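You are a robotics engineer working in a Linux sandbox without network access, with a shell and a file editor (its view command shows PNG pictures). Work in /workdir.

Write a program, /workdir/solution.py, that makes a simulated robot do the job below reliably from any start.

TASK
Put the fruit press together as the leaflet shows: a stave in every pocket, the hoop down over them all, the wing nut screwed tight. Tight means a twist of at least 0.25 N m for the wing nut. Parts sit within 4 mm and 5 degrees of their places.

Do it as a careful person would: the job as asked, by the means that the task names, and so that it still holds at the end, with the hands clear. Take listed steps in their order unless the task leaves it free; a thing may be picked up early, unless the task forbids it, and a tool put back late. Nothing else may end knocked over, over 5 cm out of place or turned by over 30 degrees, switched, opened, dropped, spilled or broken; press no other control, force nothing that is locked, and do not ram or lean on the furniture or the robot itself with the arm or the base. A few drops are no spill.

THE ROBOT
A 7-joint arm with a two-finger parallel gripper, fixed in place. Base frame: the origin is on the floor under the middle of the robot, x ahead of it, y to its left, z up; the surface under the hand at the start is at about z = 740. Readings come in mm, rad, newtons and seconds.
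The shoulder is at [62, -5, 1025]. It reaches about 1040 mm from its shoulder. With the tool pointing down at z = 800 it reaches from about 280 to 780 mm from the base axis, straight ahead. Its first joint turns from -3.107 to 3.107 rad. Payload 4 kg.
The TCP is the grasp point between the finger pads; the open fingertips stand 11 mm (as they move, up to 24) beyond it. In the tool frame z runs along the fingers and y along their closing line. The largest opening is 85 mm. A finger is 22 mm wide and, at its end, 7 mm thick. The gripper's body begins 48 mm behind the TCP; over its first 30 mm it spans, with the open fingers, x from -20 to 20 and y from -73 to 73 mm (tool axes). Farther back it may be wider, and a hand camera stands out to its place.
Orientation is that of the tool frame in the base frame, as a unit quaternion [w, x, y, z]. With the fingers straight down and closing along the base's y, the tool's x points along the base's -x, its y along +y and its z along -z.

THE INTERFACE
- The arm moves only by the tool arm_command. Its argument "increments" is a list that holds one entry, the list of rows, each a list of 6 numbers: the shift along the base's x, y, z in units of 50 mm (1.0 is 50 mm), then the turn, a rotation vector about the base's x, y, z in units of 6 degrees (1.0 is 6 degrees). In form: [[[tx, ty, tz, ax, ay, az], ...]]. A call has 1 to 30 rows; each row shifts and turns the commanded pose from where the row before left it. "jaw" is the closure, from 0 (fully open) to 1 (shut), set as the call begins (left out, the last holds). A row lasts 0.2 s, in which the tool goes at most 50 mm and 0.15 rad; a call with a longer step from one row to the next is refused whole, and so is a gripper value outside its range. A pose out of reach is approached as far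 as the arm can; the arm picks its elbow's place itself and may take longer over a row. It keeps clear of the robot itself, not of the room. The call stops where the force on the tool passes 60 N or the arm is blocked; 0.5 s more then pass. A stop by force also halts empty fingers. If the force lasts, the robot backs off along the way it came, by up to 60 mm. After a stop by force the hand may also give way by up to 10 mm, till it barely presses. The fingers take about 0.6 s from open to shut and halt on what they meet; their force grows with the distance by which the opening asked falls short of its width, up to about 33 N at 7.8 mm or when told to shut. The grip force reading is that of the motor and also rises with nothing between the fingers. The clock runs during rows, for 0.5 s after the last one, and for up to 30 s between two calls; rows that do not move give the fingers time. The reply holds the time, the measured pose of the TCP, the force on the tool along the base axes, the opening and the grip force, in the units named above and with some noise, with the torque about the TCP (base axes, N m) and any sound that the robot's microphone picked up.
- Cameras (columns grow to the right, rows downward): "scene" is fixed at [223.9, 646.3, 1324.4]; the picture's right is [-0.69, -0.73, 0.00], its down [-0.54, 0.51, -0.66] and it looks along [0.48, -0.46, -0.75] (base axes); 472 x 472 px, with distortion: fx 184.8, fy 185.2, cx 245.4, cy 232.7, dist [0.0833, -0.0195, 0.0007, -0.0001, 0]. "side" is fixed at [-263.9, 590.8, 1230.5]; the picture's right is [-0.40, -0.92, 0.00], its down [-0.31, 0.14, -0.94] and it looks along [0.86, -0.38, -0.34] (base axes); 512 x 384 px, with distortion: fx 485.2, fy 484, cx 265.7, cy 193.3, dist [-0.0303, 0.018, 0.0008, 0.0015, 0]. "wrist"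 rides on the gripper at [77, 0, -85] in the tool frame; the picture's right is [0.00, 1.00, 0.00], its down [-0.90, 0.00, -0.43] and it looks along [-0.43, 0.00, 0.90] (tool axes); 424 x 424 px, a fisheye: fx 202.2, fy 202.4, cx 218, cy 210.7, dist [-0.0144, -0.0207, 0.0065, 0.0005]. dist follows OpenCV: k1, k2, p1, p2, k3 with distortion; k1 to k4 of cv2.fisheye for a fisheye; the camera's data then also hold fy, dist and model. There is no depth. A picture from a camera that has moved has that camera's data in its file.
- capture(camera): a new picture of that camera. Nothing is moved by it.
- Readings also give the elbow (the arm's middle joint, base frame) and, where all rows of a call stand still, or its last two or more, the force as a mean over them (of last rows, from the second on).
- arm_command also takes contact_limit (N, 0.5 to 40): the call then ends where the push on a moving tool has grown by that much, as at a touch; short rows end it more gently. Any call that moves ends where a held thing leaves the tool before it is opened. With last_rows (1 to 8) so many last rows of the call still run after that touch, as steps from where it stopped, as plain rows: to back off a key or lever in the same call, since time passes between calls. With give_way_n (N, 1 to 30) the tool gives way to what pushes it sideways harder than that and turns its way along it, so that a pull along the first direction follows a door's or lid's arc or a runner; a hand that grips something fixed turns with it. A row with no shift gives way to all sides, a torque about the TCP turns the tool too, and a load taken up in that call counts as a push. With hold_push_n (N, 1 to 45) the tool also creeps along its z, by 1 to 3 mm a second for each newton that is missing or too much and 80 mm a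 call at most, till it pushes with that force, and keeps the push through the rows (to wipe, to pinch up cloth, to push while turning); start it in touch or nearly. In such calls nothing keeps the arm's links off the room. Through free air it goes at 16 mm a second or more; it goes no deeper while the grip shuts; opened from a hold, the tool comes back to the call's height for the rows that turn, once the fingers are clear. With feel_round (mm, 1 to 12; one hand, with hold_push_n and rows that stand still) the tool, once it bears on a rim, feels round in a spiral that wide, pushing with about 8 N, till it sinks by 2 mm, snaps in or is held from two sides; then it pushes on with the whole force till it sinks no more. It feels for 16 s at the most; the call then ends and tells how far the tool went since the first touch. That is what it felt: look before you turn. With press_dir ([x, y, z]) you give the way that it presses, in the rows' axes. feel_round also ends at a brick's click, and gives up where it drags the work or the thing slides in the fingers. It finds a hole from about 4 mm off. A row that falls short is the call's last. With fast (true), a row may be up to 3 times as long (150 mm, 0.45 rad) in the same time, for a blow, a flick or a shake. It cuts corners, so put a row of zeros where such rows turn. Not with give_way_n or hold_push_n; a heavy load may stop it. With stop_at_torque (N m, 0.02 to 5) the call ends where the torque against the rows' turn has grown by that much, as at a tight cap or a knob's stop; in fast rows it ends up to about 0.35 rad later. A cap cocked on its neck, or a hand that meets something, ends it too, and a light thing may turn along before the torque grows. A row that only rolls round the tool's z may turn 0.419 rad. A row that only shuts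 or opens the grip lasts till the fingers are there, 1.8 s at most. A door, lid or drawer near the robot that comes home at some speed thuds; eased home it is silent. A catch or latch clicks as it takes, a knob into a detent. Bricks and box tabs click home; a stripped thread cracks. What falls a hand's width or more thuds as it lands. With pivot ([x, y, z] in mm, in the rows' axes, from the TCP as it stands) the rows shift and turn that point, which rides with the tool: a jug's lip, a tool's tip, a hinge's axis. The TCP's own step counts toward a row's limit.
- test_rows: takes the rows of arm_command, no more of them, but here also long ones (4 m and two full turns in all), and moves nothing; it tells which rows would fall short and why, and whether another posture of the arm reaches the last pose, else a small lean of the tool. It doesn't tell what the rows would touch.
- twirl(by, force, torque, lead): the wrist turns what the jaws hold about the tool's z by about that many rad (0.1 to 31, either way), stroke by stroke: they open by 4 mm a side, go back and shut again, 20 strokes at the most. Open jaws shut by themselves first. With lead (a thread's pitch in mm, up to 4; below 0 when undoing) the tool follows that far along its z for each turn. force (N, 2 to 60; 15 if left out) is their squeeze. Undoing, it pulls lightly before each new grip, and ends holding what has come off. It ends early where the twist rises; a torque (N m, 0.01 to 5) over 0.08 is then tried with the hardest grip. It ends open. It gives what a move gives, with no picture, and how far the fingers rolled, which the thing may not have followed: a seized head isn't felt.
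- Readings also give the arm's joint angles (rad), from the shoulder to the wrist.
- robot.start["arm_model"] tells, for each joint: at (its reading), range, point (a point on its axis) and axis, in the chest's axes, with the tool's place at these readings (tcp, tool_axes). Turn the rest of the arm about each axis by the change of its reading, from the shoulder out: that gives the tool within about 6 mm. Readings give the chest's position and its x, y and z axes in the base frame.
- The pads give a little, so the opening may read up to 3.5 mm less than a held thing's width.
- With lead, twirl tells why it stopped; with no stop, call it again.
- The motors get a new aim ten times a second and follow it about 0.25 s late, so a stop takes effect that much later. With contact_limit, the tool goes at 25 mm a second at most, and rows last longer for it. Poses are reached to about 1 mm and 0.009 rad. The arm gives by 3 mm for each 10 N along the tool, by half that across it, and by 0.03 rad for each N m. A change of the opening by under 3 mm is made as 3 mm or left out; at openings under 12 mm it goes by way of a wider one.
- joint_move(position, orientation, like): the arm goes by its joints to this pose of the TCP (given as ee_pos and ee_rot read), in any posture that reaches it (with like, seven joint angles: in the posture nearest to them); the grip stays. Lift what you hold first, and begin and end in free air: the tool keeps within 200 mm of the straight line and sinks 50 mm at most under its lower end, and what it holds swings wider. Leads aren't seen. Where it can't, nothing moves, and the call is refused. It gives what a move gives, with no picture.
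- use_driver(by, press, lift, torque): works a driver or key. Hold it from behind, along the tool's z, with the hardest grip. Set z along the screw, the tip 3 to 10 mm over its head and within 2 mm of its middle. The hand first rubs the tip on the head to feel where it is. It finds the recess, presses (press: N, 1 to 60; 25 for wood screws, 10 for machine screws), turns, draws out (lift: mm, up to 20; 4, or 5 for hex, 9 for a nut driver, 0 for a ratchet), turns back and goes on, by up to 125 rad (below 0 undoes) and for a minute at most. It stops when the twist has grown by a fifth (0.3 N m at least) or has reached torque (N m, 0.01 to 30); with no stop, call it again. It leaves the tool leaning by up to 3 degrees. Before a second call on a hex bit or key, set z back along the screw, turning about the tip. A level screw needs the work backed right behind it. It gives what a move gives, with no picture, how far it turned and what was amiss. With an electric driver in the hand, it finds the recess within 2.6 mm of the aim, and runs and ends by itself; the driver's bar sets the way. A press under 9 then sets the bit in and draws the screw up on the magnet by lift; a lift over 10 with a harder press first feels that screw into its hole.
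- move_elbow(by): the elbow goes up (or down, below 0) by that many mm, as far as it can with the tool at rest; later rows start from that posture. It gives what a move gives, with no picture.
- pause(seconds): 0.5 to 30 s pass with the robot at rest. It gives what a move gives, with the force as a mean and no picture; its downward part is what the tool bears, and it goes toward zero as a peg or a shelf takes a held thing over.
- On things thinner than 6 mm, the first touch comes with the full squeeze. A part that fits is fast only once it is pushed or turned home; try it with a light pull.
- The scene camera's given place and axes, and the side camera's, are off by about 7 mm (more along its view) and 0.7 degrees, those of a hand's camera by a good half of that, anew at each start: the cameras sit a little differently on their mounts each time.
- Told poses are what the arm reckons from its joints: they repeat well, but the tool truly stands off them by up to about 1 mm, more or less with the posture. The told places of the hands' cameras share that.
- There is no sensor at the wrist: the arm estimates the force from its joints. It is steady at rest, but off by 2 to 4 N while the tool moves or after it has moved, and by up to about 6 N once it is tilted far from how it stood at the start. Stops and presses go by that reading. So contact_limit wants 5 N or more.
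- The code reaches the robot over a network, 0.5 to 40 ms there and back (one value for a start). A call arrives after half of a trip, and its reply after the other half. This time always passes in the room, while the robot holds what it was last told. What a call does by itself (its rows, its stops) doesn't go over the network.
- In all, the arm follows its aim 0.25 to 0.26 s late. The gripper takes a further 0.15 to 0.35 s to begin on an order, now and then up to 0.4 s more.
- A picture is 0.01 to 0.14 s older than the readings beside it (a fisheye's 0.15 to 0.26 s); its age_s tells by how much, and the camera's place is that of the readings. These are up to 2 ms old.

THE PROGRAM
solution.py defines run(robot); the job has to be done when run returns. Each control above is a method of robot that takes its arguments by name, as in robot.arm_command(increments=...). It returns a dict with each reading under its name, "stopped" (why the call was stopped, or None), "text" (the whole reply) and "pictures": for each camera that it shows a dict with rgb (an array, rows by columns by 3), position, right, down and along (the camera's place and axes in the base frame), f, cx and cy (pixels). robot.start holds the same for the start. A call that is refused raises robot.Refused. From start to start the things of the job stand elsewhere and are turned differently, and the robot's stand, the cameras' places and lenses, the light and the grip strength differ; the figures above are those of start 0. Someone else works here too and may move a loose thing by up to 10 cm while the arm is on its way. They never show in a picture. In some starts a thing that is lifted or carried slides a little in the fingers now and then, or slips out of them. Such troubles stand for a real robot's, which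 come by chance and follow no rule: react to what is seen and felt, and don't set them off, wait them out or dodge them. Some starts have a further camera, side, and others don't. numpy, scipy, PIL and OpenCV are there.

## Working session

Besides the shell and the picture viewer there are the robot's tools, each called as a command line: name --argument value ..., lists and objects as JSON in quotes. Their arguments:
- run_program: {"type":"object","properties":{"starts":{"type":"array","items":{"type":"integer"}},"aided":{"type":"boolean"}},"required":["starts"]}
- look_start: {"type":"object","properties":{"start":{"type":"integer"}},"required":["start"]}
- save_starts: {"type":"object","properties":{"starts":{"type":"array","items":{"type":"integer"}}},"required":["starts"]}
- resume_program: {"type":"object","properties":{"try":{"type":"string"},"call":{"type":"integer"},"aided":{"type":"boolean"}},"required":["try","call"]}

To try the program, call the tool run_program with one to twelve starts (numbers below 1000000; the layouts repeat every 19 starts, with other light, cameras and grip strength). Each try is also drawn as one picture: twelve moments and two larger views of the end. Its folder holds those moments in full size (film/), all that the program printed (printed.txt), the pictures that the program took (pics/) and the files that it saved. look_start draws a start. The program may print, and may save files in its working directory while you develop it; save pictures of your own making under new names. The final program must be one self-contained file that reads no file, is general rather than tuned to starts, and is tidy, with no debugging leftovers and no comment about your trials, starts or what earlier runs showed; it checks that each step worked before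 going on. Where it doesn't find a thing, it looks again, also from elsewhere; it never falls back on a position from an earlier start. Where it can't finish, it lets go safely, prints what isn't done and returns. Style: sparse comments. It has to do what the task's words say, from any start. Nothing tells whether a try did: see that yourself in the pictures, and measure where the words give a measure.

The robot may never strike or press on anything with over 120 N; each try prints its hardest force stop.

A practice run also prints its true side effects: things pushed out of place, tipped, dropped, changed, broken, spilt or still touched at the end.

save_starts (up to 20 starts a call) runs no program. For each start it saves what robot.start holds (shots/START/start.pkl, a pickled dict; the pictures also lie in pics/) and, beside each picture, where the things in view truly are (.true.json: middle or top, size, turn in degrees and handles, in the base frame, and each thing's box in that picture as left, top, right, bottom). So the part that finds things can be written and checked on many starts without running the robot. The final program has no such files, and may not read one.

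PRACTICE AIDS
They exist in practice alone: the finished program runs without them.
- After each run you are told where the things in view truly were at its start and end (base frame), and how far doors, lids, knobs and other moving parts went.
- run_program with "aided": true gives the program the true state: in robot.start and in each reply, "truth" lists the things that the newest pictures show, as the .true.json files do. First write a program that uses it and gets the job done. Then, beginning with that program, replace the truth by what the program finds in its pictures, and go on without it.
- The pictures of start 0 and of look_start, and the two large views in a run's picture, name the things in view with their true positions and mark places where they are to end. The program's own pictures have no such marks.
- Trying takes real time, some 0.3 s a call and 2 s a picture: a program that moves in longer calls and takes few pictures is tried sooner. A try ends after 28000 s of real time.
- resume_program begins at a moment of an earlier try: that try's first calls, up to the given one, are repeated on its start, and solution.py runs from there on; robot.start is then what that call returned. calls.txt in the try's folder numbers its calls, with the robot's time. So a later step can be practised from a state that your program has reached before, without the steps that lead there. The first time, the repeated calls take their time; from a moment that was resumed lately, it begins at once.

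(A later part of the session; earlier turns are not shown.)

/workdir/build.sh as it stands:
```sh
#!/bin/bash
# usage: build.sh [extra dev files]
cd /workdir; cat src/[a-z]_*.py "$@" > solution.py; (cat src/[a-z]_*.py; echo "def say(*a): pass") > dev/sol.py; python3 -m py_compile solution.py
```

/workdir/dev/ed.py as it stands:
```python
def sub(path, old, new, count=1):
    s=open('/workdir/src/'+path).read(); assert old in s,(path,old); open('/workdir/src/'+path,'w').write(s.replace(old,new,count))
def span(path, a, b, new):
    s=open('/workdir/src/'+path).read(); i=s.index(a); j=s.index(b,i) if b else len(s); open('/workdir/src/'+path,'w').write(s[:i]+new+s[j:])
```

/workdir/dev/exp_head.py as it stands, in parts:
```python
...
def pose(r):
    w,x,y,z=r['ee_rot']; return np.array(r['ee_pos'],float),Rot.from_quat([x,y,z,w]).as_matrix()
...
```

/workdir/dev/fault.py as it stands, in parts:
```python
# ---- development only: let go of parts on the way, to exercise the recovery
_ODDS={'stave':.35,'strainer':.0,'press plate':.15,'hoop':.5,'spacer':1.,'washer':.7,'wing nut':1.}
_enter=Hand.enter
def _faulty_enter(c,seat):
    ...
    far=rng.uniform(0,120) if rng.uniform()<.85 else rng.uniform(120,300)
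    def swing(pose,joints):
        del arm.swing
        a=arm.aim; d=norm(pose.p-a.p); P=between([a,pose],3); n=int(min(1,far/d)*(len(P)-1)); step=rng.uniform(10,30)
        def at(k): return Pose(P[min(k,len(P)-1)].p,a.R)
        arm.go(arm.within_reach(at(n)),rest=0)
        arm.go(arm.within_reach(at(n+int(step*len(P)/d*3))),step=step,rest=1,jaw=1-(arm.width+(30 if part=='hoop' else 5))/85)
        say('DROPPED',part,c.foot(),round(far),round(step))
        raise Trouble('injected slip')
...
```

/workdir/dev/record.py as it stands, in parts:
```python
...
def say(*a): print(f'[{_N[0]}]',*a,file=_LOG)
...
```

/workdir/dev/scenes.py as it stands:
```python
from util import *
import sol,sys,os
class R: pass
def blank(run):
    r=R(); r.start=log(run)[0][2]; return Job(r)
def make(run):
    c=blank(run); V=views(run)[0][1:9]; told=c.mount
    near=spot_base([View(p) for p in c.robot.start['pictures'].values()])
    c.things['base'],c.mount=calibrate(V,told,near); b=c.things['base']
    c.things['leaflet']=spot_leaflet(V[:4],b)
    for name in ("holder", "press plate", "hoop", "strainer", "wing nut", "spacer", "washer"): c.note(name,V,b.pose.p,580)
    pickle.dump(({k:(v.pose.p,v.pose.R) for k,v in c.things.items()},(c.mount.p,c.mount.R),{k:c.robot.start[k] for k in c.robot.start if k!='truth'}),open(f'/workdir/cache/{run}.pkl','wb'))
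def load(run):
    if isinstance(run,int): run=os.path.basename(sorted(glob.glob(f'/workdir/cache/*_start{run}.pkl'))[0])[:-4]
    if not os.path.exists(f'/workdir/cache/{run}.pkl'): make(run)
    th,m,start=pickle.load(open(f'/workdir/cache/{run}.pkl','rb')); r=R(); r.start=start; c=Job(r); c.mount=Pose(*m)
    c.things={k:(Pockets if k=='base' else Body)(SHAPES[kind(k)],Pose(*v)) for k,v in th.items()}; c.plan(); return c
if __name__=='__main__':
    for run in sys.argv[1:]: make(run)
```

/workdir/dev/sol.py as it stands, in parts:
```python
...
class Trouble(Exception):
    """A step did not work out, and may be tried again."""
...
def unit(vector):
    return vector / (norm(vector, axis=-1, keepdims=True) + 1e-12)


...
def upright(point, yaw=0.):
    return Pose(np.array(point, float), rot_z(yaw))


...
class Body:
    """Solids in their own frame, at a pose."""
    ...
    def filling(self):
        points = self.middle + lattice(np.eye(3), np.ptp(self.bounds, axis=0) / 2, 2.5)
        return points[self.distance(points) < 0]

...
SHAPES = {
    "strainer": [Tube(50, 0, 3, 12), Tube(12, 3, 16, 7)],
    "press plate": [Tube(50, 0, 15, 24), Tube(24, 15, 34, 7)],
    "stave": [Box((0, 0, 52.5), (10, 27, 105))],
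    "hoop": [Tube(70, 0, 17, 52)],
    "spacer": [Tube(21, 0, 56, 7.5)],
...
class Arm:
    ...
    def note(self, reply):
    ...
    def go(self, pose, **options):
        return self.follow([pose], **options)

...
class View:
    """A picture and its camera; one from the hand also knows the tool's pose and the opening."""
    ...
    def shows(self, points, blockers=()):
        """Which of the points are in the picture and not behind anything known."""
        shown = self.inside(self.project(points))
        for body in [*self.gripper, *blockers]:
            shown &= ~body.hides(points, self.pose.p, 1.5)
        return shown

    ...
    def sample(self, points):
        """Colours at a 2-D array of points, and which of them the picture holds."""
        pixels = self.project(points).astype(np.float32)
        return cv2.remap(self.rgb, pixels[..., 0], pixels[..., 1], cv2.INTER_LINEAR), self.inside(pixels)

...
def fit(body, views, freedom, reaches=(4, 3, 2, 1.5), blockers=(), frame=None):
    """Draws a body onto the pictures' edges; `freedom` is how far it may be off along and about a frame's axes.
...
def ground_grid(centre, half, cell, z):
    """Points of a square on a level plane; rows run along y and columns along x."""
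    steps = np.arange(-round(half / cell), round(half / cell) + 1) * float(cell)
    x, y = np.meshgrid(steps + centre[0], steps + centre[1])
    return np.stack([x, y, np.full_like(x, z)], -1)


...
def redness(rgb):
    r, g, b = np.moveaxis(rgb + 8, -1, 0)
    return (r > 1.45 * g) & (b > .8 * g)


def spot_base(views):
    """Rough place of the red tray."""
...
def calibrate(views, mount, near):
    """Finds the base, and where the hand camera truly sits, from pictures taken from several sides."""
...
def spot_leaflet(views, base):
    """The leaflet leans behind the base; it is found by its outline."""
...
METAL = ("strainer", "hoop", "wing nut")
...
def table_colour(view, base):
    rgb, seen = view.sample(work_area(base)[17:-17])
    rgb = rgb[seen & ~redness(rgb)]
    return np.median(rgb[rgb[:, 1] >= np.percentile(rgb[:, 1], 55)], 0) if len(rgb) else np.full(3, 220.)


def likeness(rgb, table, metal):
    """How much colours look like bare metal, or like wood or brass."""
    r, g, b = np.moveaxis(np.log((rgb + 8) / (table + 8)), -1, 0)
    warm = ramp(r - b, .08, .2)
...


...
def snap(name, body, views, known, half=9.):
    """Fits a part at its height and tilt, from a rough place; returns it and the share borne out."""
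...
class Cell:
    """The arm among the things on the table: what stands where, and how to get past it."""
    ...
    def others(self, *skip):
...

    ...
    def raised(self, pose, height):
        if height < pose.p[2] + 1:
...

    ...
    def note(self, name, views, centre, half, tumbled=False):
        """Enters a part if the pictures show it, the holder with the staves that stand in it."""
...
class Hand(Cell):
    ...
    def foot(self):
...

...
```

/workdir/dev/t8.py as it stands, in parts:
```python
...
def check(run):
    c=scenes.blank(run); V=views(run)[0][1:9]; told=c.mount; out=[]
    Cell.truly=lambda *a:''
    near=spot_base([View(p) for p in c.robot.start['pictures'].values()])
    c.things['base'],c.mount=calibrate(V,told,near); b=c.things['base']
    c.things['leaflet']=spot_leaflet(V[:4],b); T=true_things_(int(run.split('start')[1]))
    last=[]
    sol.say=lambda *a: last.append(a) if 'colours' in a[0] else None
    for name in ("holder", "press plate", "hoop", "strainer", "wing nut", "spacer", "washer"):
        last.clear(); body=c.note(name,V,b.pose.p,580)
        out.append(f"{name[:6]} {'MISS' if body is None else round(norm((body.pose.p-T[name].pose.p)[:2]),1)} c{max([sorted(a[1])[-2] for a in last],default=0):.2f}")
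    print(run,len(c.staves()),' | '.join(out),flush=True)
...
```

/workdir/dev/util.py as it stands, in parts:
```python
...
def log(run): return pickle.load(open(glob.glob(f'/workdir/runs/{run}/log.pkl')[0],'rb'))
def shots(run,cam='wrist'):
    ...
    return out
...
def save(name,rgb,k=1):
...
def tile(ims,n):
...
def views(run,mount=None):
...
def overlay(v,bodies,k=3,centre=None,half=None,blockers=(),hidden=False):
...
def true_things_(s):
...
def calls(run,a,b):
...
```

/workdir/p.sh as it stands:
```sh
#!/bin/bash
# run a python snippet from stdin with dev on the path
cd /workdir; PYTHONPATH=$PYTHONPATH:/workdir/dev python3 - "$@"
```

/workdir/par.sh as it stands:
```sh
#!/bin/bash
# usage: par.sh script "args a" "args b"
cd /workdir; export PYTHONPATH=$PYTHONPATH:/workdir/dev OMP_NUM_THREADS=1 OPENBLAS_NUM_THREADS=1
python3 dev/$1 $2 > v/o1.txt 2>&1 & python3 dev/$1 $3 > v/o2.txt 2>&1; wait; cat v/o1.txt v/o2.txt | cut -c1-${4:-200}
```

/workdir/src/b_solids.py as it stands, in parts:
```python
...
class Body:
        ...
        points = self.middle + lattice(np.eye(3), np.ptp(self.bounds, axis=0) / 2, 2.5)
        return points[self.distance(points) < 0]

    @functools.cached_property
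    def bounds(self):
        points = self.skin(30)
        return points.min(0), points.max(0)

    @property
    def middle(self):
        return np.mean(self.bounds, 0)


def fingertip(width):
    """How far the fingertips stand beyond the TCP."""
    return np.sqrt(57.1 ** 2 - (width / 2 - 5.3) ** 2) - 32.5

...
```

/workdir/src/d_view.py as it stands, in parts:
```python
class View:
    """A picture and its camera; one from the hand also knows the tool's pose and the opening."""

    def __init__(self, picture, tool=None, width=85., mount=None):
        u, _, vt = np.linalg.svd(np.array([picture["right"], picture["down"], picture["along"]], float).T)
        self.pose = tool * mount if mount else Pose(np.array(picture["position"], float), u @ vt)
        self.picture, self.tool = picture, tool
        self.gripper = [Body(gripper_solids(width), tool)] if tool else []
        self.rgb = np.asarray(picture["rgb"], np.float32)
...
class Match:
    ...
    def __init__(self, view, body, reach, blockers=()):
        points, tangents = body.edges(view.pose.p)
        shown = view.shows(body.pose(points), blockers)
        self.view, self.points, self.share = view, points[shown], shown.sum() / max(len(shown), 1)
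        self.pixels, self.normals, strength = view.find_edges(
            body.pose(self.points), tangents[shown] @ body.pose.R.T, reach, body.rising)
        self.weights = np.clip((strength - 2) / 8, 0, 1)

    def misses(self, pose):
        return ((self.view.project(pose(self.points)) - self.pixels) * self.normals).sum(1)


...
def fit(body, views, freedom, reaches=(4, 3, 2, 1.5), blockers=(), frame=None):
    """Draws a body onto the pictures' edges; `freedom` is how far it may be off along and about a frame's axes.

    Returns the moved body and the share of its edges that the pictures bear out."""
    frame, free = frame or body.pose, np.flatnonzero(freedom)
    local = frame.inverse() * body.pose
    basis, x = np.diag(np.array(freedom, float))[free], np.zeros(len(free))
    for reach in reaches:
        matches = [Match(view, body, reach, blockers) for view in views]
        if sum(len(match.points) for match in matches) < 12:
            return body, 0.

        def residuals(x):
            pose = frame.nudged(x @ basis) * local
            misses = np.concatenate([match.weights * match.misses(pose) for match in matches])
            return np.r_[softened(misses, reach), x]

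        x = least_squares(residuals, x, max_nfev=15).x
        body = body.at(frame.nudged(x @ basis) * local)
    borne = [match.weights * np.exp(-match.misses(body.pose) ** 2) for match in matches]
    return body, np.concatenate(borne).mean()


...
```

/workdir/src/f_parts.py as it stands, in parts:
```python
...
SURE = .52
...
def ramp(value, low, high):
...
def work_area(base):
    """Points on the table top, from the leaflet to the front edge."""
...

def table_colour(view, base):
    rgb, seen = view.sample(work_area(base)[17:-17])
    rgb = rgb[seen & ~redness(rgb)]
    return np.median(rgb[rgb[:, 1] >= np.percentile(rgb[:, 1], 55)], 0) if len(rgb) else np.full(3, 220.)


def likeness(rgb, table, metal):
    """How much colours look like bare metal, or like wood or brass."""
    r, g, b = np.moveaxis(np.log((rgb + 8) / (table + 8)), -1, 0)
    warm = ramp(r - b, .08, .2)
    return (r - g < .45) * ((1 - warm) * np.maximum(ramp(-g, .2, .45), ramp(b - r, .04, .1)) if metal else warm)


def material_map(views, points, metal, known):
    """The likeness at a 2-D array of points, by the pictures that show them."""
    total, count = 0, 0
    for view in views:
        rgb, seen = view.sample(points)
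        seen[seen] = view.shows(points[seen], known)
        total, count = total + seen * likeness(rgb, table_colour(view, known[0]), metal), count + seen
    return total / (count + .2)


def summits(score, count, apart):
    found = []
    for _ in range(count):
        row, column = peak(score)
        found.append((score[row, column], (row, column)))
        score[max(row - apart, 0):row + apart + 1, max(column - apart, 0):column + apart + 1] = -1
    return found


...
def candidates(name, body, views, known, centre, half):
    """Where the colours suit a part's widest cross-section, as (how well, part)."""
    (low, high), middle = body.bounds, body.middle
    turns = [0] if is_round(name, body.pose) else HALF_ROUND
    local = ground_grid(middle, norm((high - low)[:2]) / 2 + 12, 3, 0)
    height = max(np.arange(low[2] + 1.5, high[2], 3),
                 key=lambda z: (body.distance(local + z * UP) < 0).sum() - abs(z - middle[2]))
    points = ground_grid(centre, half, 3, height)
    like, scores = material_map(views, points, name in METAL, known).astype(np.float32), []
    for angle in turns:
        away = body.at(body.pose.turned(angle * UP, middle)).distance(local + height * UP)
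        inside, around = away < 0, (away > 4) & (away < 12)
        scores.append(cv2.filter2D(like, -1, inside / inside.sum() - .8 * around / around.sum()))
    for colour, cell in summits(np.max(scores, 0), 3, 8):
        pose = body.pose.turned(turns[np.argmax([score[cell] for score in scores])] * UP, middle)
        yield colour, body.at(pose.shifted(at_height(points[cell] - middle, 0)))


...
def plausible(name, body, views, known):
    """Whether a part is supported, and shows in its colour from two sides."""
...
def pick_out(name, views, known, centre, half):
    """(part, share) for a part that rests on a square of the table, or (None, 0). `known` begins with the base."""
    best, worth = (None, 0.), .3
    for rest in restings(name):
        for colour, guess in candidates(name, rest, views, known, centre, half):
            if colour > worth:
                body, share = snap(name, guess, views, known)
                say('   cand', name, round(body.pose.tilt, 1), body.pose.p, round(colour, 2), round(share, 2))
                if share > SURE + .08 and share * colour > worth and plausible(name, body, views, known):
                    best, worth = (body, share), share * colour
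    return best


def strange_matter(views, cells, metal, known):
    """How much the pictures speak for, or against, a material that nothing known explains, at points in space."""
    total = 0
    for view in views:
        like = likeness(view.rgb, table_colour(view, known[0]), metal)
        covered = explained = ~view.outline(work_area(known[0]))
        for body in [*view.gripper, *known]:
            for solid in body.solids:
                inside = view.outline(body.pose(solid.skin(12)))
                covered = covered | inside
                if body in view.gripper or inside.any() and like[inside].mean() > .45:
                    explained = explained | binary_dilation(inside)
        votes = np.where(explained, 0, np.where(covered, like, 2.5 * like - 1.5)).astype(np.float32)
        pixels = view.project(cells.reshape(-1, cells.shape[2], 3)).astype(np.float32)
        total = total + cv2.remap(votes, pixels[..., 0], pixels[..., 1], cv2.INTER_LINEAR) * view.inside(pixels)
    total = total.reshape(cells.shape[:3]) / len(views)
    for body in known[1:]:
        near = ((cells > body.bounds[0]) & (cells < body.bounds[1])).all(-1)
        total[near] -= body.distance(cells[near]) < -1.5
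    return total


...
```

```bash
cd /workdir; cat > dev/expo.py <<'E'
from util import *
import sys
for s in range(int(sys.argv[1]),int(sys.argv[2])):
    st=pickle.load(open(f'/workdir/shots/{s}/start.pkl','rb')); p=st['pictures']['wrist']; v=View(p)
    P=ground_grid(np.array(st['ee_pos']),150,4,740); rgb,seen=v.sample(P); rgb=rgb[seen]; top=rgb[rgb[:,1]>np.percentile(rgb[:,1],55)]
    g=p['rgb'][...,1].astype(np.float32); noise=np.median(abs(g-cv2.medianBlur(p['rgb'][...,1],3))[330:400,170:260]+0.) ; sharp=np.percentile(abs(cv2.Laplacian(cv2.GaussianBlur(g,(0,0),.6),-1))[40:380,60:360],99.5)
    print(s,s%19,np.median(top,0) if len(top) else 'all sat','sat',round((rgb.min(1)>250).mean(),2),'noise',g[370:400,190:240].std().round(1),'sharp',round(float(sharp)))
E
./p.sh 100 120 < dev/expo.py; ./p.sh <<'E'
from util import *
calls('019_start59',277,283); calls('019_start59',340,348); calls('019_start59',382,398)
E
```

```text
100 5 [208.62 209.61 195.64] sat 0.0 noise 2.8 sharp 72
101 6 [219.41 207.29 193.22] sat 0.0 noise 6.4 sharp 44
102 7 [223.13 217.53 191.52] sat 0.03 noise 5.7 sharp 40
103 8 [243.   224.15 197.17] sat 0.02 noise 2.6 sharp 49
104 9 [254.75 254.62 236.97] sat 0.0 noise 4.8 sharp 37
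105 10 [238.31 238.   224.  ] sat 0.0 noise 6.5 sharp 59
106 11 [254.88 252.94 228.19] sat 0.03 noise 6.0 sharp 94
107 12 [234.   226.63 212.59] sat 0.0 noise 4.8 sharp 46
108 13 [76.76 71.04 69.22] sat 0.0 noise 2.9 sharp 30
109 14 [254.66 254.67 250.45] sat 0.24 noise 16.1 sharp 37
110 15 [229.59 224.08 206.53] sat 0.0 noise 2.6 sharp 47
111 16 [211.18 201.41 179.09] sat 0.0 noise 2.4 sharp 41
112 17 [248.06 238.76 219.74] sat 0.0 noise 6.8 sharp 35
113 18 [89.   80.97 76.66] sat 0.0 noise 4.3 sharp 43
114 0 [188.4  178.68 162.29] sat 0.0 noise 4.5 sharp 41
115 1 [234.84 220.94 208.76] sat 0.0 noise 4.7 sharp 39
116 2 [230.62 225.05 206.25] sat 0.0 noise 5.5 sharp 35
117 3 [251.59 243.29 219.87] sat 0.0 noise 5.7 sharp 50
118 4 [211.   196.54 173.93] sat 0.0 noise 5.1 sharp 41
119 5 [224.23 217.22 189.75] sat 0.0 noise 3.6 sharp 68
277 arm_c 1 {} [781.2  85.9 819.5] -144 30.0 j7 0.95 [-0.7 -0.2  1.4] [0.2  0.27 0.09] 30.1 
278 arm_c 13 {'contact': 9} [781.2  85.5 770. ] -144 30.0 j7 0.99 [-1.  -2.7  1.9] [0.35 0.26 0.31] 30.1 
279 arm_c 2 {'jaw': 1.0} [781.1  85.6 770.2] -144 29.9 j7 0.99 [-1.  -2.4  2.7] [0.43 0.4  0.33] 17.6 
280 arm_c 2 {} [780.8  85.5 770.9] -144 29.8 j7 0.99 [-1.4 -2.8 -0.3] [0.51 0.23 0.28] 17.6 
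281 arm_c 2 {} [780.   85.4 819.1] -144 29.8 j7 0.94 [-1.5 -0.2 -1.4] [ 0.22  0.34 -0.14] 17.6 
282 arm_c 7 {} [780.5  85.1 890.6] -144 30.0 j7 0.89 [ 0.5 -0.7  1.2] [0.28 0.31 0.13] 0.0 stopped in row 3: the held thing left the tool; the commande
283 arm_c 2 {'jaw': 1.0} [780.5  85.1 890.7] -144 30.0 j7 0.89 [ 0.5 -1.1  1. ] [0.35 0.29 0.14] 0.0 
340 arm_c 1 {} [844.  -24.9 818.9] -168 30.1 j7 0.5 [-0.2 -0.8  1.2] [0.22 0.37 0.1 ] 30.1 
341 arm_c 12 {'contact': 9} [844.  -25.6 769. ] -168 30.1 j7 0.53 [ 0.2 -0.2  2.3] [0.22 0.59 0.29] 30.1 
342 arm_c 2 {'jaw': 1.0} [844.  -25.7 769.2] -168 30.1 j7 0.52 [ 0.4 -0.1  2.5] [0.07 0.6  0.3 ] 18.0 
343 arm_c 2 {} [843.5 -25.6 770. ] -168 30.0 j7 0.52 [-0.1  0.3  0. ] [0.02 0.51 0.28] 18.0 
344 arm_c 2 {} [843.6 -25.6 819.1] -168 29.9 j7 0.49 [ 0.1 -0.6 -1.5] [0.13 0.31 0.31] 18.0 
345 arm_c 7 {} [843.8 -25.6 998.8] -168 30.0 j7 0.38 [-1.2  0.1 -0.8] [-0.07  0.39 -0.02] 18.0 
346 joint 0 {} [ 549.1  283.6 1000.7] -111 30.0 j7 1.19 [-0.9 -2.1  1.5] [ 0.36 -0.04  0.08] 18.0 
347 arm_c 5 {'contact': 14} [549.2 283.3 917.7] -111 29.9 j7 1.37 [-1.2 -1.2 -1.8] [0.34 0.04 0.09] 18.0 
383 arm_c 1 {} [336.9 178.6 808.4] -137 49.7 j7 -0.44 [-1.7 -2.2  2.8] [0.03 0.16 0.08] 54.0 
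384 arm_c 14 {'contact': 9} [339.  221.1 773.4] -137 49.7 j7 -0.25 [ 0.  -3.4  4.5] [0.08 0.15 0.22] 54.0 
385 arm_c 2 {'jaw': 1.0} [338.6 221.3 772.3] -138 49.7 j7 -0.26 [ 0.2 -2.6  1.6] [0.23 0.24 0.26] 40.9 
386 arm_c 2 {} [338.8 221.4 774.3] -138 49.7 j7 -0.27 [ 0.6 -2.9  1.3] [0.26 0.26 0.25] 40.9 
387 arm_c 2 {} [338.9 221.2 822.3] -138 49.6 j7 -0.49 [-0.4 -0.7  2.3] [0.01 0.13 0.06] 40.9 
388 arm_c 6 {} [339.4 221.  947.5] -137 49.5 j7 -1.18 [-2.4 -2.1  2.8] [ 0.05  0.06 -0.13] 0.0 stopped in row 5: the held thing left the tool; the commande
389 arm_c 2 {'jaw': 1.0} [339.5 221.  947.5] -137 49.7 j7 -1.18 [-2.4 -2.4  2.8] [ 0.08  0.07 -0.12] 0.0 
390 arm_c 2 {'jaw': 0.37} [339.5 221.  947.5] -137 49.7 j7 -1.18 [-2.5 -2.3  2.7] [ 0.06  0.06 -0.13] 53.6 
391 joint 0 {} [ 279.   176.3 1001.2] -144 0.1 j7 -0.05 [ 0.4 -0.3  0.4] [0.22 0.21 0.08] 53.6 
392 arm_c 3 {} [ 279.1  176.1 1001.2] -144 0.1 j7 -0.05 [ 0.4 -0.2  0.5] [0.19 0.19 0.08] 53.6 
394 joint 0 {} [ 321.   153.4 1003. ] 123 28.6 j7 -0.8 [-0.3 -0.5  0.3] [0.2  0.16 0.06] 53.6 
395 arm_c 3 {} [ 322.1  153.2 1002.8] 123 28.6 j7 -0.8 [-0.4 -1.2 -0.1] [0.29 0.13 0.05] 53.6 
397 joint 0 {} [259.7 233.3 999.8] -76 28.7 j7 0.35 [ 1.9 -1.4  0.5] [0.47 0.31 0.14] 53.6 
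398 arm_c 3 {} [259.7 232.9 999.8] -76 28.5 j7 0.35 [ 1.9 -1.4  0.5] [0.46 0.31 0.13] 53.6 
```

```bash
cd /workdir; ./p.sh <<'E'
from util import *
import scenes
run='019_start64'
c=scenes.blank(run); V=views(run)[0][1:]; told=c.mount
near=spot_base([View(p) for p in c.robot.start['pictures'].values()])
b,mount=calibrate(V[:8],told,near); V=views(run,mount)[0][1:]
for name,p in (('strainer',(380,239,740)),('hoop',(780,33,740))):
    body=Body(SHAPES[name],upright(p)); ims=[]
    for v in V[:16]:
        pts=body.filling[::5]; rgb=v.sample(pts[None])[0][0]; sh=v.shows(pts,[b])
        if sh.mean()<.3: continue
        tc=table_colour(v,b)
        print(name,v.call,'table',tc.round(),'rgb',np.median(rgb[sh],0).round(),'like',likeness(rgb,tc,True)[sh].mean().round(2),'share',round(fit(body,[v],(1,1,0,0,0,0),(2,1.5),[b])[1],2),'angle',round(np.degrees(np.arccos(unit(v.pose.p-p)[2]))))
        ims.append(overlay(v,[],2,p,45))
    save(name,tile(ims,7))
save('a',tile([cv2.imread('v/strainer.png')[...,::-1],cv2.imread('v/hoop.png')[...,::-1]],1))
E
```

```text
strainer 3 table [255. 255. 254.] rgb [255. 255. 255.] like 0.0 share 0.19 angle 6
strainer 6 table [255. 255. 244.] rgb [255. 255. 255.] like 0.02 share 0.29 angle 22
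strainer 9 table [255. 255. 255.] rgb [183. 177. 178.] like 0.56 share 0.71 angle 33
strainer 12 table [255. 255. 253.] rgb [220. 217. 224.] like 0.14 share 0.47 angle 41
strainer 15 table [255. 255. 247.] rgb [255. 255. 255.] like 0.01 share 0.53 angle 29
strainer 18 table [255. 255. 254.] rgb [255. 255. 255.] like 0.02 share 0.22 angle 34
strainer 26 table [255. 255. 251.] rgb [253. 253. 254.] like 0.04 share 0.55 angle 29
strainer 29 table [255. 255. 243.] rgb [255. 255. 255.] like 0.09 share 0.59 angle 28
strainer 32 table [255. 255. 251.] rgb [254. 254. 254.] like 0.04 share 0.56 angle 34
strainer 35 table [255. 255. 253.] rgb [212. 209. 210.] like 0.27 share 0.66 angle 33
strainer 38 table [255. 255. 246.] rgb [255. 254. 254.] like 0.02 share 0.47 angle 29
strainer 41 table [255. 255. 247.] rgb [255. 255. 255.] like 0.02 share 0.52 angle 4
strainer 44 table [255. 255. 255.] rgb [255. 255. 255.] like 0.02 share 0.22 angle 34
strainer 47 table [255. 255. 241.] rgb [254. 254. 254.] like 0.27 share 0.62 angle 35
strainer 50 table [255. 254. 239.] rgb [255. 255. 255.] like 0.34 share 0.63 angle 23
hoop 3 table [255. 255. 254.] rgb [152. 141. 127.] like 0.25 share 0.8 angle 46
hoop 6 table [255. 255. 244.] rgb [143. 133. 120.] like 0.58 share 0.78 angle 42
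hoop 12 table [255. 255. 253.] rgb [166. 158. 153.] like 0.59 share 0.76 angle 9
hoop 15 table [255. 255. 247.] rgb [171. 162. 148.] like 0.4 share 0.77 angle 54
hoop 35 table [255. 255. 253.] rgb [154. 144. 128.] like 0.17 share 0.79 angle 62
```

View /workdir/v/a.png

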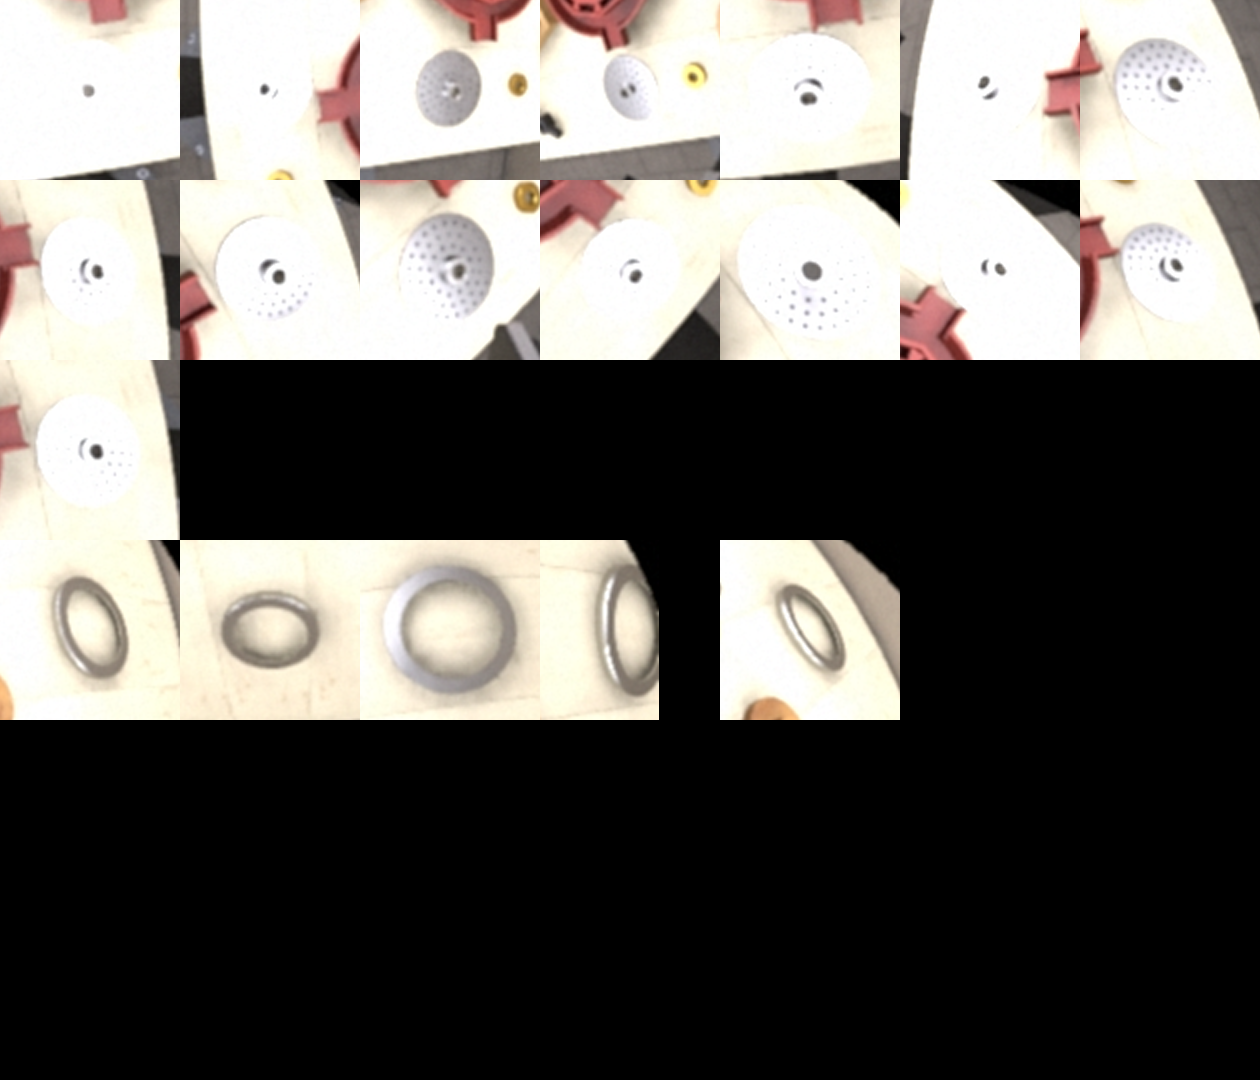

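```bash
cd /workdir; ./p.sh <<'E'
from ed import *
f='f_parts.py'
span(f,'def table_colour','def summits','''def table_colour(view, base):
    """The table's usual brightness, with the tint that it has where no channel is clipped."""
    rgb, seen = view.sample(work_area(base)[17:-17])
    rgb = rgb[seen & ~redness(rgb)]
    green = np.percentile(rgb[:, 1], 78) if len(rgb) else 220.
    rgb = rgb[(rgb[:, 1] > .85 * green) & (rgb.max(1) < 252)]
    return green * (np.median(rgb / rgb[:, 1:2], 0) if len(rgb) > 20 else np.array([1.04, 1, .92]))


def likeness(rgb, table, metal):
    """How much colours look like bare metal, or like wood or brass."""
    r, g, b = np.moveaxis(np.log((rgb + 8) / (table + 8)), -1, 0)
    tint = r - np.minimum(b, np.log(263 / (table[0] + 8)))
    warm = ramp(tint, .08, .2)
    return (r - g < .45) * ((1 - warm) * np.maximum(ramp(-g, .2, .45), ramp(-tint, .04, .1)) if metal else warm)


def material_map(views, points, metal, known):
    """The likeness at a 2-D array of points, by the pictures that show them."""
    total, count = 0, 0
    for view in views:
        rgb, seen = view.sample(points)
        seen &= ~(metal & glare(rgb))
        seen[seen] = view.shows(points[seen], known)
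        total, count = total + seen * likeness(rgb, table_colour(view, known[0]), metal), count + seen
    return total / (count + .2)


''')
sub(f,'''    for angle in turns:
        away =''','''    like -= cv2.morphologyEx(like, cv2.MORPH_OPEN, np.ones((45, 45), np.uint8))
    for angle in turns:
        away =''')
sub(f,'''        votes = np.where(explained, 0,''','''        explained = explained | metal & glare(view.rgb)
        votes = np.where(explained, 0,''')
g='d_view.py'
sub(g,'''class View:''','''def glare(rgb):
    """Where a picture is blown out; shiny metal and the table look alike there."""
    return rgb.min(-1) > 245


class View:''')
sub(g,'''        self.view, self.points, self.share = view, points[shown], shown.sum() / max(len(shown), 1)
''','''        self.view, self.points = view, points[shown]
''')
sub(g,'''        self.weights = np.clip((strength - 2) / 8, 0, 1)
''','''        self.weights = np.clip((strength - 2) / 8, 0, 1)
        self.expected = len(self.points)
        if body.shiny and self.expected:
            self.expected -= .7 * (glare(view.sample(body.pose(self.points)[None])[0][0]) * (1 - self.weights)).sum()
''')
sub(g,'''    return body, np.concatenate(borne).mean()
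''','''    return body, np.concatenate(borne).sum() / sum(match.expected for match in matches)
''')
sub('b_solids.py','''    @property
    def middle(self):
        return np.mean(self.bounds, 0)
''','''    @property
    def middle(self):
        return np.mean(self.bounds, 0)

    @property
    def shiny(self):
        return self.solids in (SHAPES["strainer"], SHAPES["hoop"])
''')
E
grep -n '\.share' src/*.py; ./build.sh dev/spy.py dev/record.py
sed -i "s/{'MISS' if body is None else round(norm((body.pose.p-T\[name\].pose.p)\[:2\]),1)}/{'MISS' if body is None else round(norm((body.pose.p-T[name].pose.p)[:2]),1) if name in T else '?'}/; s/c{max(\[sorted(a\[1\])\[-2\] for a in last\],default=0):.2f}/{[(round(float(a[4]),2),round(float(a[5]),2)) for a in last if body and norm(a[3]-body.pose.p)<1][:1]}/; s/if 'colours' in a\[0\]/if 'cand' in a[0]/" dev/t8.py
time ./par.sh t8.py "019_start64 019_start66 019_start62 019_start59 017_start16" "019_start68 019_start57 017_start17 019_start63 019_start67" 250
```

```text
019_start64 10 holder 0.3 [(0.66, 0.74)] | press  0.2 [(0.92, 0.78)] | hoop 1.6 [(0.67, 0.75)] | strain MISS [] | wing n 0.5 [(0.66, 0.66)] | spacer 0.7 [(0.6, 0.77)] | washer 0.9 [(0.91, 0.8)]
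019_start66 10 holder 1.3 [(0.68, 0.81)] | press  0.7 [(0.81, 0.8)] | hoop 1.4 [(0.62, 0.77)] | strain 0.2 [(0.88, 0.78)] | wing n 0.6 [(0.81, 0.75)] | spacer 0.2 [(0.75, 0.8)] | washer 0.4 [(0.89, 0.88)]
019_start62 10 holder 0.4 [(0.59, 0.83)] | press  0.7 [(0.84, 0.85)] | hoop 1.4 [(0.59, 0.82)] | strain 0.8 [(0.45, 0.77)] | wing n 0.8 [(0.8, 0.81)] | spacer 0.2 [(0.64, 0.82)] | washer 0.8 [(0.94, 0.86)]
019_start59 10 holder 1.0 [(0.59, 0.81)] | press  0.4 [(0.79, 0.86)] | hoop 0.8 [(0.54, 0.83)] | strain 0.9 [(0.74, 0.77)] | wing n 0.4 [(0.66, 0.8)] | spacer 0.5 [(0.7, 0.83)] | washer 0.2 [(0.93, 0.85)]
017_start16 10 holder 0.5 [(0.69, 0.8)] | press  0.6 [(0.82, 0.82)] | hoop 1.0 [(0.6, 0.8)] | strain 1.2 [(0.75, 0.74)] | wing n 0.7 [(0.73, 0.8)] | spacer 0.4 [(0.61, 0.85)] | washer ? [(0.88, 0.85)]
019_start68 10 holder 0.8 [(0.58, 0.8)] | press  0.9 [(0.92, 0.81)] | hoop 1.4 [(0.59, 0.75)] | strain 1.2 [(0.73, 0.75)] | wing n 0.5 [(0.76, 0.79)] | spacer 0.4 [(0.6, 0.81)] | washer 1.7 [(0.9, 0.78)]
019_start57 10 holder 0.6 [(0.69, 0.86)] | press  0.3 [(0.88, 0.82)] | hoop 0.6 [(0.55, 0.84)] | strain 0.5 [(0.69, 0.79)] | wing n 0.3 [(0.66, 0.8)] | spacer 1.1 [(0.56, 0.88)] | washer 0.4 [(0.92, 0.82)]
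017_start17 0 holder MISS [] | press  0.7 [(0.85, 0.82)] | hoop 1.2 [(0.55, 0.8)] | strain 0.7 [(0.87, 0.78)] | wing n 0.4 [(0.84, 0.78)] | spacer 0.6 [(0.65, 0.83)] | washer 1.7 [(0.87, 0.76)]
019_start63 10 holder 0.7 [(0.6, 0.82)] | press  1.1 [(0.81, 0.83)] | hoop 0.7 [(0.64, 0.79)] | strain 1.9 [(0.89, 0.81)] | wing n 0.4 [(0.77, 0.8)] | spacer 0.8 [(0.67, 0.84)] | washer 0.9 [(0.95, 0.84)]
019_start67 10 holder 0.8 [(0.73, 0.82)] | press  0.7 [(0.84, 0.79)] | hoop 0.8 [(0.58, 0.77)] | strain 1.0 [(0.78, 0.78)] | wing n 0.5 [(0.62, 0.74)] | spacer 0.7 [(0.71, 0.79)] | washer 1.1 [(0.89, 0.86)]
real	3m1.642s
user	5m40.619s
sys	0m5.571s
```

```bash
cd /workdir; cat > dev/t9.py <<'E'
from util import *
import sol,scenes,sys
run,name=sys.argv[1].split(':'); name=name.replace('_',' ')
c=scenes.blank(run); V=views(run)[0][1:9]; told=c.mount; Cell.truly=lambda *a:''
near=spot_base([View(p) for p in c.robot.start['pictures'].values()])
b,c.mount=calibrate(V,told,near); c.things['base']=b; c.things['leaflet']=spot_leaflet(V[:4],b)
sol.say=print; print([table_colour(v,b).round() for v in V])
c.note(name,V,b.pose.p,580)
T=true_things_(int(run.split('start')[1]))[name]; print('true',T.pose.p,snap(name,T,V,c.others(name),3)[1])
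m=material_map(V,ground_grid(b.pose.p,580,3,T.middle[2] if name!='strainer' else 741.5),name in METAL,c.others(name)); save(name,np.dstack([m*255]*3))
E
./par.sh t9.py 019_start64:strainer 017_start17:holder 300; ./p.sh <<'E'
from util import *
save('a',tile([cv2.imread('v/strainer.png')[...,::-1],cv2.imread('v/holder.png')[...,::-1],shots('017_start17')[4][1]['rgb']],3))
E
```

```text
[array([268., 255., 232.], dtype=float32), array([269., 255., 231.], dtype=float32), array([268., 255., 232.], dtype=float32), array([267., 255., 233.], dtype=float32), array([268., 255., 231.], dtype=float32), array([268., 255., 232.], dtype=float32), array([268., 255., 232.], dtype=float32), array
   cand strainer 0.0 [380.21 239.77 740.  ] 0.78 0.58
   cand strainer 0.0 [1064.09  -95.47  740.  ] 0.5 0.29
   cand strainer 0.0 [-41.91 -20.71 740.  ] 0.44 0.11
true [380. 239. 740.] 0.5778858473757402
[array([185., 187., 179.], dtype=float32), array([200., 202., 193.], dtype=float32), array([198., 199., 191.], dtype=float32), array([189., 191., 183.], dtype=float32), array([178., 179., 170.], dtype=float32), array([172., 173., 165.], dtype=float32), array([182., 184., 175.], dtype=float32), array
   cand holder 0.0 [1209.53  417.69  740.  ] 0.5 0.3
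   cand holder 0.0 [1196.35  416.59  740.  ] 0.45 0.28
   cand holder 0.0 [799.44 -32.8  740.  ] 0.42 0.3
true [470.5 474.  740. ] 0.7916366847240822
```

View /workdir/v/a.png

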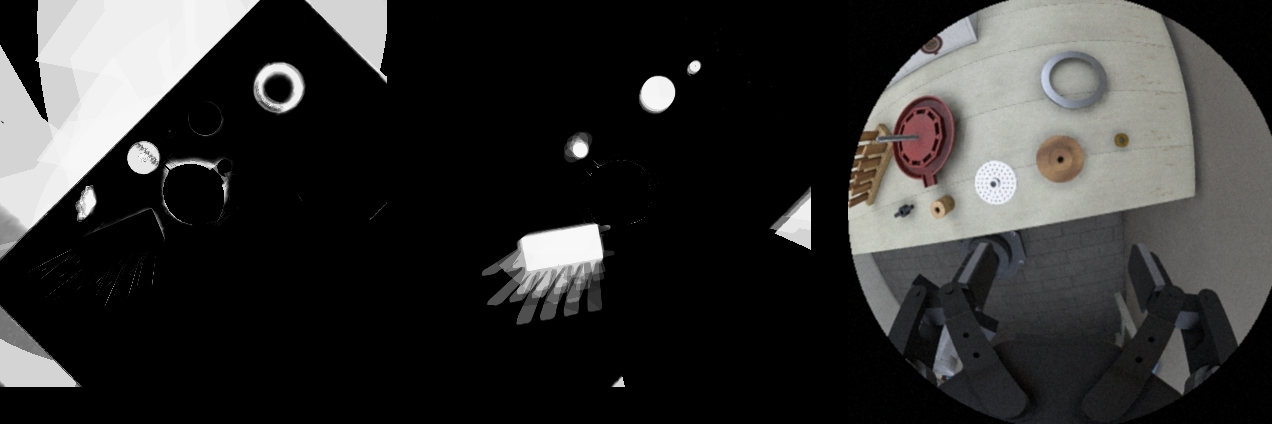

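```bash
cd /workdir; ./p.sh <<'E'
from ed import *
f='f_parts.py'
sub(f,'''    like -= cv2.morphologyEx(like, cv2.MORPH_OPEN, np.ones((45, 45), np.uint8))
''','''    if name in METAL:  # the dark floor is too wide to be a part
        like -= cv2.morphologyEx(like, cv2.MORPH_OPEN, np.ones((45, 45), np.uint8))
''')
sub(f,'''    warm = ramp(tint, .08, .2)
    return (r - g < .45) * ((1 - warm) * np.maximum(ramp(-g, .2, .45), ramp(-tint, .04, .1)) if metal else warm)
''','''    warm, odd = ramp(tint, .08, .2), np.max([ramp(-g, .2, .45), ramp(-tint, .04, .1), ramp(b, .22, .3)], 0)
    return (r - g < .45) * ((1 - warm) * odd if metal else warm)
''')
sub(f,'''        seen &= ~(metal & glare(rgb))
        seen[seen] = view.shows(points[seen], known)
        total, count = total + seen * likeness(rgb, table_colour(view, known[0]), metal), count + seen
''','''        like = likeness(rgb, table_colour(view, known[0]), metal)
        seen &= ~(metal & glare(rgb) & (like < .5))
        seen[seen] = view.shows(points[seen], known)
        total, count = total + seen * like, count + seen
''')
sub(f,'''explained | metal & glare(view.rgb)''','''explained | metal & glare(view.rgb) & (like < .5)''')
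sub(f,'''                if share > SURE + .08 and share * colour > worth and plausible(name, body, views, known):
''','''                needed = SURE if body.shiny else SURE + .08
                if share > needed and share * colour > worth and plausible(name, body, views, known):
''')
sub('d_view.py','-= .7 * (glare','-= .8 * (glare')
E
./build.sh dev/spy.py dev/record.py; time ./par.sh t8.py "019_start64 019_start62 019_start66" "017_start17 019_start60 019_start65" 250
```

```text
019_start64 10 holder 0.3 [(0.68, 0.74)] | press  0.2 [(0.92, 0.78)] | hoop 1.6 [(0.67, 0.75)] | strain 0.8 [(0.78, 0.61)] | wing n 0.5 [(0.66, 0.66)] | spacer 0.7 [(0.6, 0.77)] | washer 0.9 [(0.91, 0.8)]
019_start62 10 holder 0.4 [(0.64, 0.84)] | press  0.7 [(0.84, 0.85)] | hoop 1.4 [(0.58, 0.82)] | strain 0.8 [(0.55, 0.77)] | wing n 0.8 [(0.8, 0.81)] | spacer 0.2 [(0.64, 0.82)] | washer 0.8 [(0.94, 0.86)]
019_start66 10 holder 1.3 [(0.68, 0.81)] | press  0.7 [(0.81, 0.8)] | hoop 1.4 [(0.62, 0.77)] | strain 0.2 [(0.88, 0.79)] | wing n 0.6 [(0.81, 0.75)] | spacer 0.2 [(0.75, 0.8)] | washer 0.4 [(0.89, 0.88)]
017_start17 10 holder 0.3 [(0.63, 0.79)] | press  0.7 [(0.85, 0.82)] | hoop 1.2 [(0.55, 0.8)] | strain 0.7 [(0.89, 0.78)] | wing n 0.4 [(0.84, 0.78)] | spacer 0.6 [(0.65, 0.83)] | washer 1.7 [(0.87, 0.76)]
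019_start60 10 holder 0.4 [(0.68, 0.78)] | press  0.3 [(0.82, 0.82)] | hoop 1.9 [(0.6, 0.79)] | strain 1.6 [(0.92, 0.78)] | wing n 0.1 [(0.81, 0.79)] | spacer 0.9 [(0.59, 0.86)] | washer 0.1 [(0.93, 0.8)]
019_start65 10 holder 0.3 [(0.68, 0.78)] | press  1.1 [(0.83, 0.82)] | hoop 1.8 [(0.61, 0.79)] | strain 1.4 [(0.92, 0.8)] | wing n 2.0 [(0.81, 0.8)] | spacer 1.3 [(0.64, 0.85)] | washer 0.7 [(0.95, 0.85)]
real	1m55.415s
user	3m37.471s
sys	0m4.088s
```

save_starts --starts '[120,121,122,123,124,125,126,127,128,129,130,131,132,133,134,135,136,137,138,139]'

```text
shots/120: start.pkl, pics/000_scene.true.json, pics/000_wrist.true.json, pics/000_side.true.json
shots/121: start.pkl, pics/000_scene.true.json, pics/000_wrist.true.json, pics/000_side.true.json
shots/122: start.pkl, pics/000_scene.true.json, pics/000_wrist.true.json, pics/000_side.true.json
shots/123: start.pkl, pics/000_scene.true.json, pics/000_wrist.true.json, pics/000_side.true.json
shots/124: start.pkl, pics/000_scene.true.json, pics/000_wrist.true.json, pics/000_side.true.json
shots/125: start.pkl, pics/000_scene.true.json, pics/000_wrist.true.json, pics/000_side.true.json
shots/126: start.pkl, pics/000_scene.true.json, pics/000_wrist.true.json, pics/000_side.true.json
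shots/127: start.pkl, pics/000_scene.true.json, pics/000_wrist.true.json, pics/000_side.true.json
shots/128: start.pkl, pics/000_scene.true.json, pics/000_wrist.true.json, pics/000_side.true.json
shots/129: start.pkl, pics/000_scene.true.json, pics/000_wrist.true.json, pics/000_side.true.json
shots/130: start.pkl, pics/000_scene.true.json, pics/000_wrist.true.json, pics/000_side.true.json
shots/131: start.pkl, pics/000_scene.true.json, pics/000_wrist.true.json, pics/000_side.true.json
shots/132: start.pkl, pics/000_scene.true.json, pics/000_wrist.true.json, pics/000_side.true.json
shots/133: start.pkl, pics/000_scene.true.json, pics/000_wrist.true.json, pics/000_side.true.json
shots/134: start.pkl, pics/000_scene.true.json, pics/000_wrist.true.json, pics/000_side.true.json
shots/135: start.pkl, pics/000_scene.true.json, pics/000_wrist.true.json, pics/000_side.true.json
shots/136: start.pkl, pics/000_scene.true.json, pics/000_wrist.true.json, pics/000_side.true.json
shots/137: start.pkl, pics/000_scene.true.json, pics/000_wrist.true.json, pics/000_side.true.json
shots/138: start.pkl, pics/000_scene.true.json, pics/000_wrist.true.json, pics/000_side.true.json
shots/139: start.pkl, pics/000_scene.true.json, pics/000_wrist.true.json, pics/000_side.true.json
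```

```bash
cd /workdir; ./p.sh 120 140 < dev/expo.py | cut -c1-80; ./p.sh <<'E'
s=open('/workdir/dev/fault.py').read()
s=s.replace("_ODDS={'stave':.35,'strainer':.0,'press plate':.15,'hoop':.5,'spacer':1.,'washer':.7,'wing nut':1.}","_ODDS={'stave':.0,'strainer':.15,'press plate':.15,'hoop':.7,'spacer':.5,'washer':1.,'wing nut':1.}")
s=s.replace("    def swing(pose,joints):","""    if rng.uniform()<.35:
        up=rng.uniform(30,150); arm.go(c.raised(arm.aim,arm.aim.p[2]+up),rest=0)
        arm.go(c.raised(arm.aim,arm.aim.p[2]+30),step=10,rest=1,jaw=1-(arm.width+(30 if part=='hoop' else 5))/85); say('DROPPED',part,c.foot(),'straight')
        raise Trouble('injected slip')
    def swing(pose,joints):""")
open('/workdir/dev/fault.py','w').write(s)
E
./build.sh dev/spy.py dev/fault.py dev/record.py
```

```text
120 6 [205.89 204.29 195.69] sat 0.0 noise 4.6 sharp 49
121 7 [222.62 220.76 203.86] sat 0.0 noise 7.2 sharp 53
122 8 [219.57 208.25 178.07] sat 0.0 noise 5.0 sharp 59
123 9 [249.16 237.56 215.5 ] sat 0.0 noise 3.9 sharp 67
124 10 [110.32 101.5   97.44] sat 0.0 noise 4.4 sharp 41
125 11 [217.85 212.   191.1 ] sat 0.0 noise 2.8 sharp 59
126 12 [195.67 201.39 195.63] sat 0.0 noise 3.4 sharp 58
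127 13 [221.06 212.26 194.52] sat 0.0 noise 4.5 sharp 33
128 14 [243.33 234.88 211.07] sat 0.0 noise 4.7 sharp 71
129 15 [253.12 249.47 230.17] sat 0.0 noise 6.2 sharp 56
130 16 [250.17 221.97 190.33] sat 0.0 noise 2.1 sharp 63
131 17 [234.2  231.36 213.77] sat 0.0 noise 7.8 sharp 61
132 18 [205.71 201.71 188.68] sat 0.02 noise 5.8 sharp 53
133 0 [242.   233.59 207.89] sat 0.0 noise 4.6 sharp 88
134 1 [254.95 250.44 230.21] sat 0.0 noise 5.7 sharp 51
135 2 [230.9  225.22 195.84] sat 0.02 noise 9.0 sharp 75
136 3 [93.47 89.34 83.64] sat 0.0 noise 5.1 sharp 68
137 4 [232.   225.38 212.93] sat 0.0 noise 7.3 sharp 54
138 5 [214.94 208.12 191.38] sat 0.0 noise 4.7 sharp 38
139 6 [247.01 219.6  179.24] sat 0.0 noise 6.0 sharp 35
```

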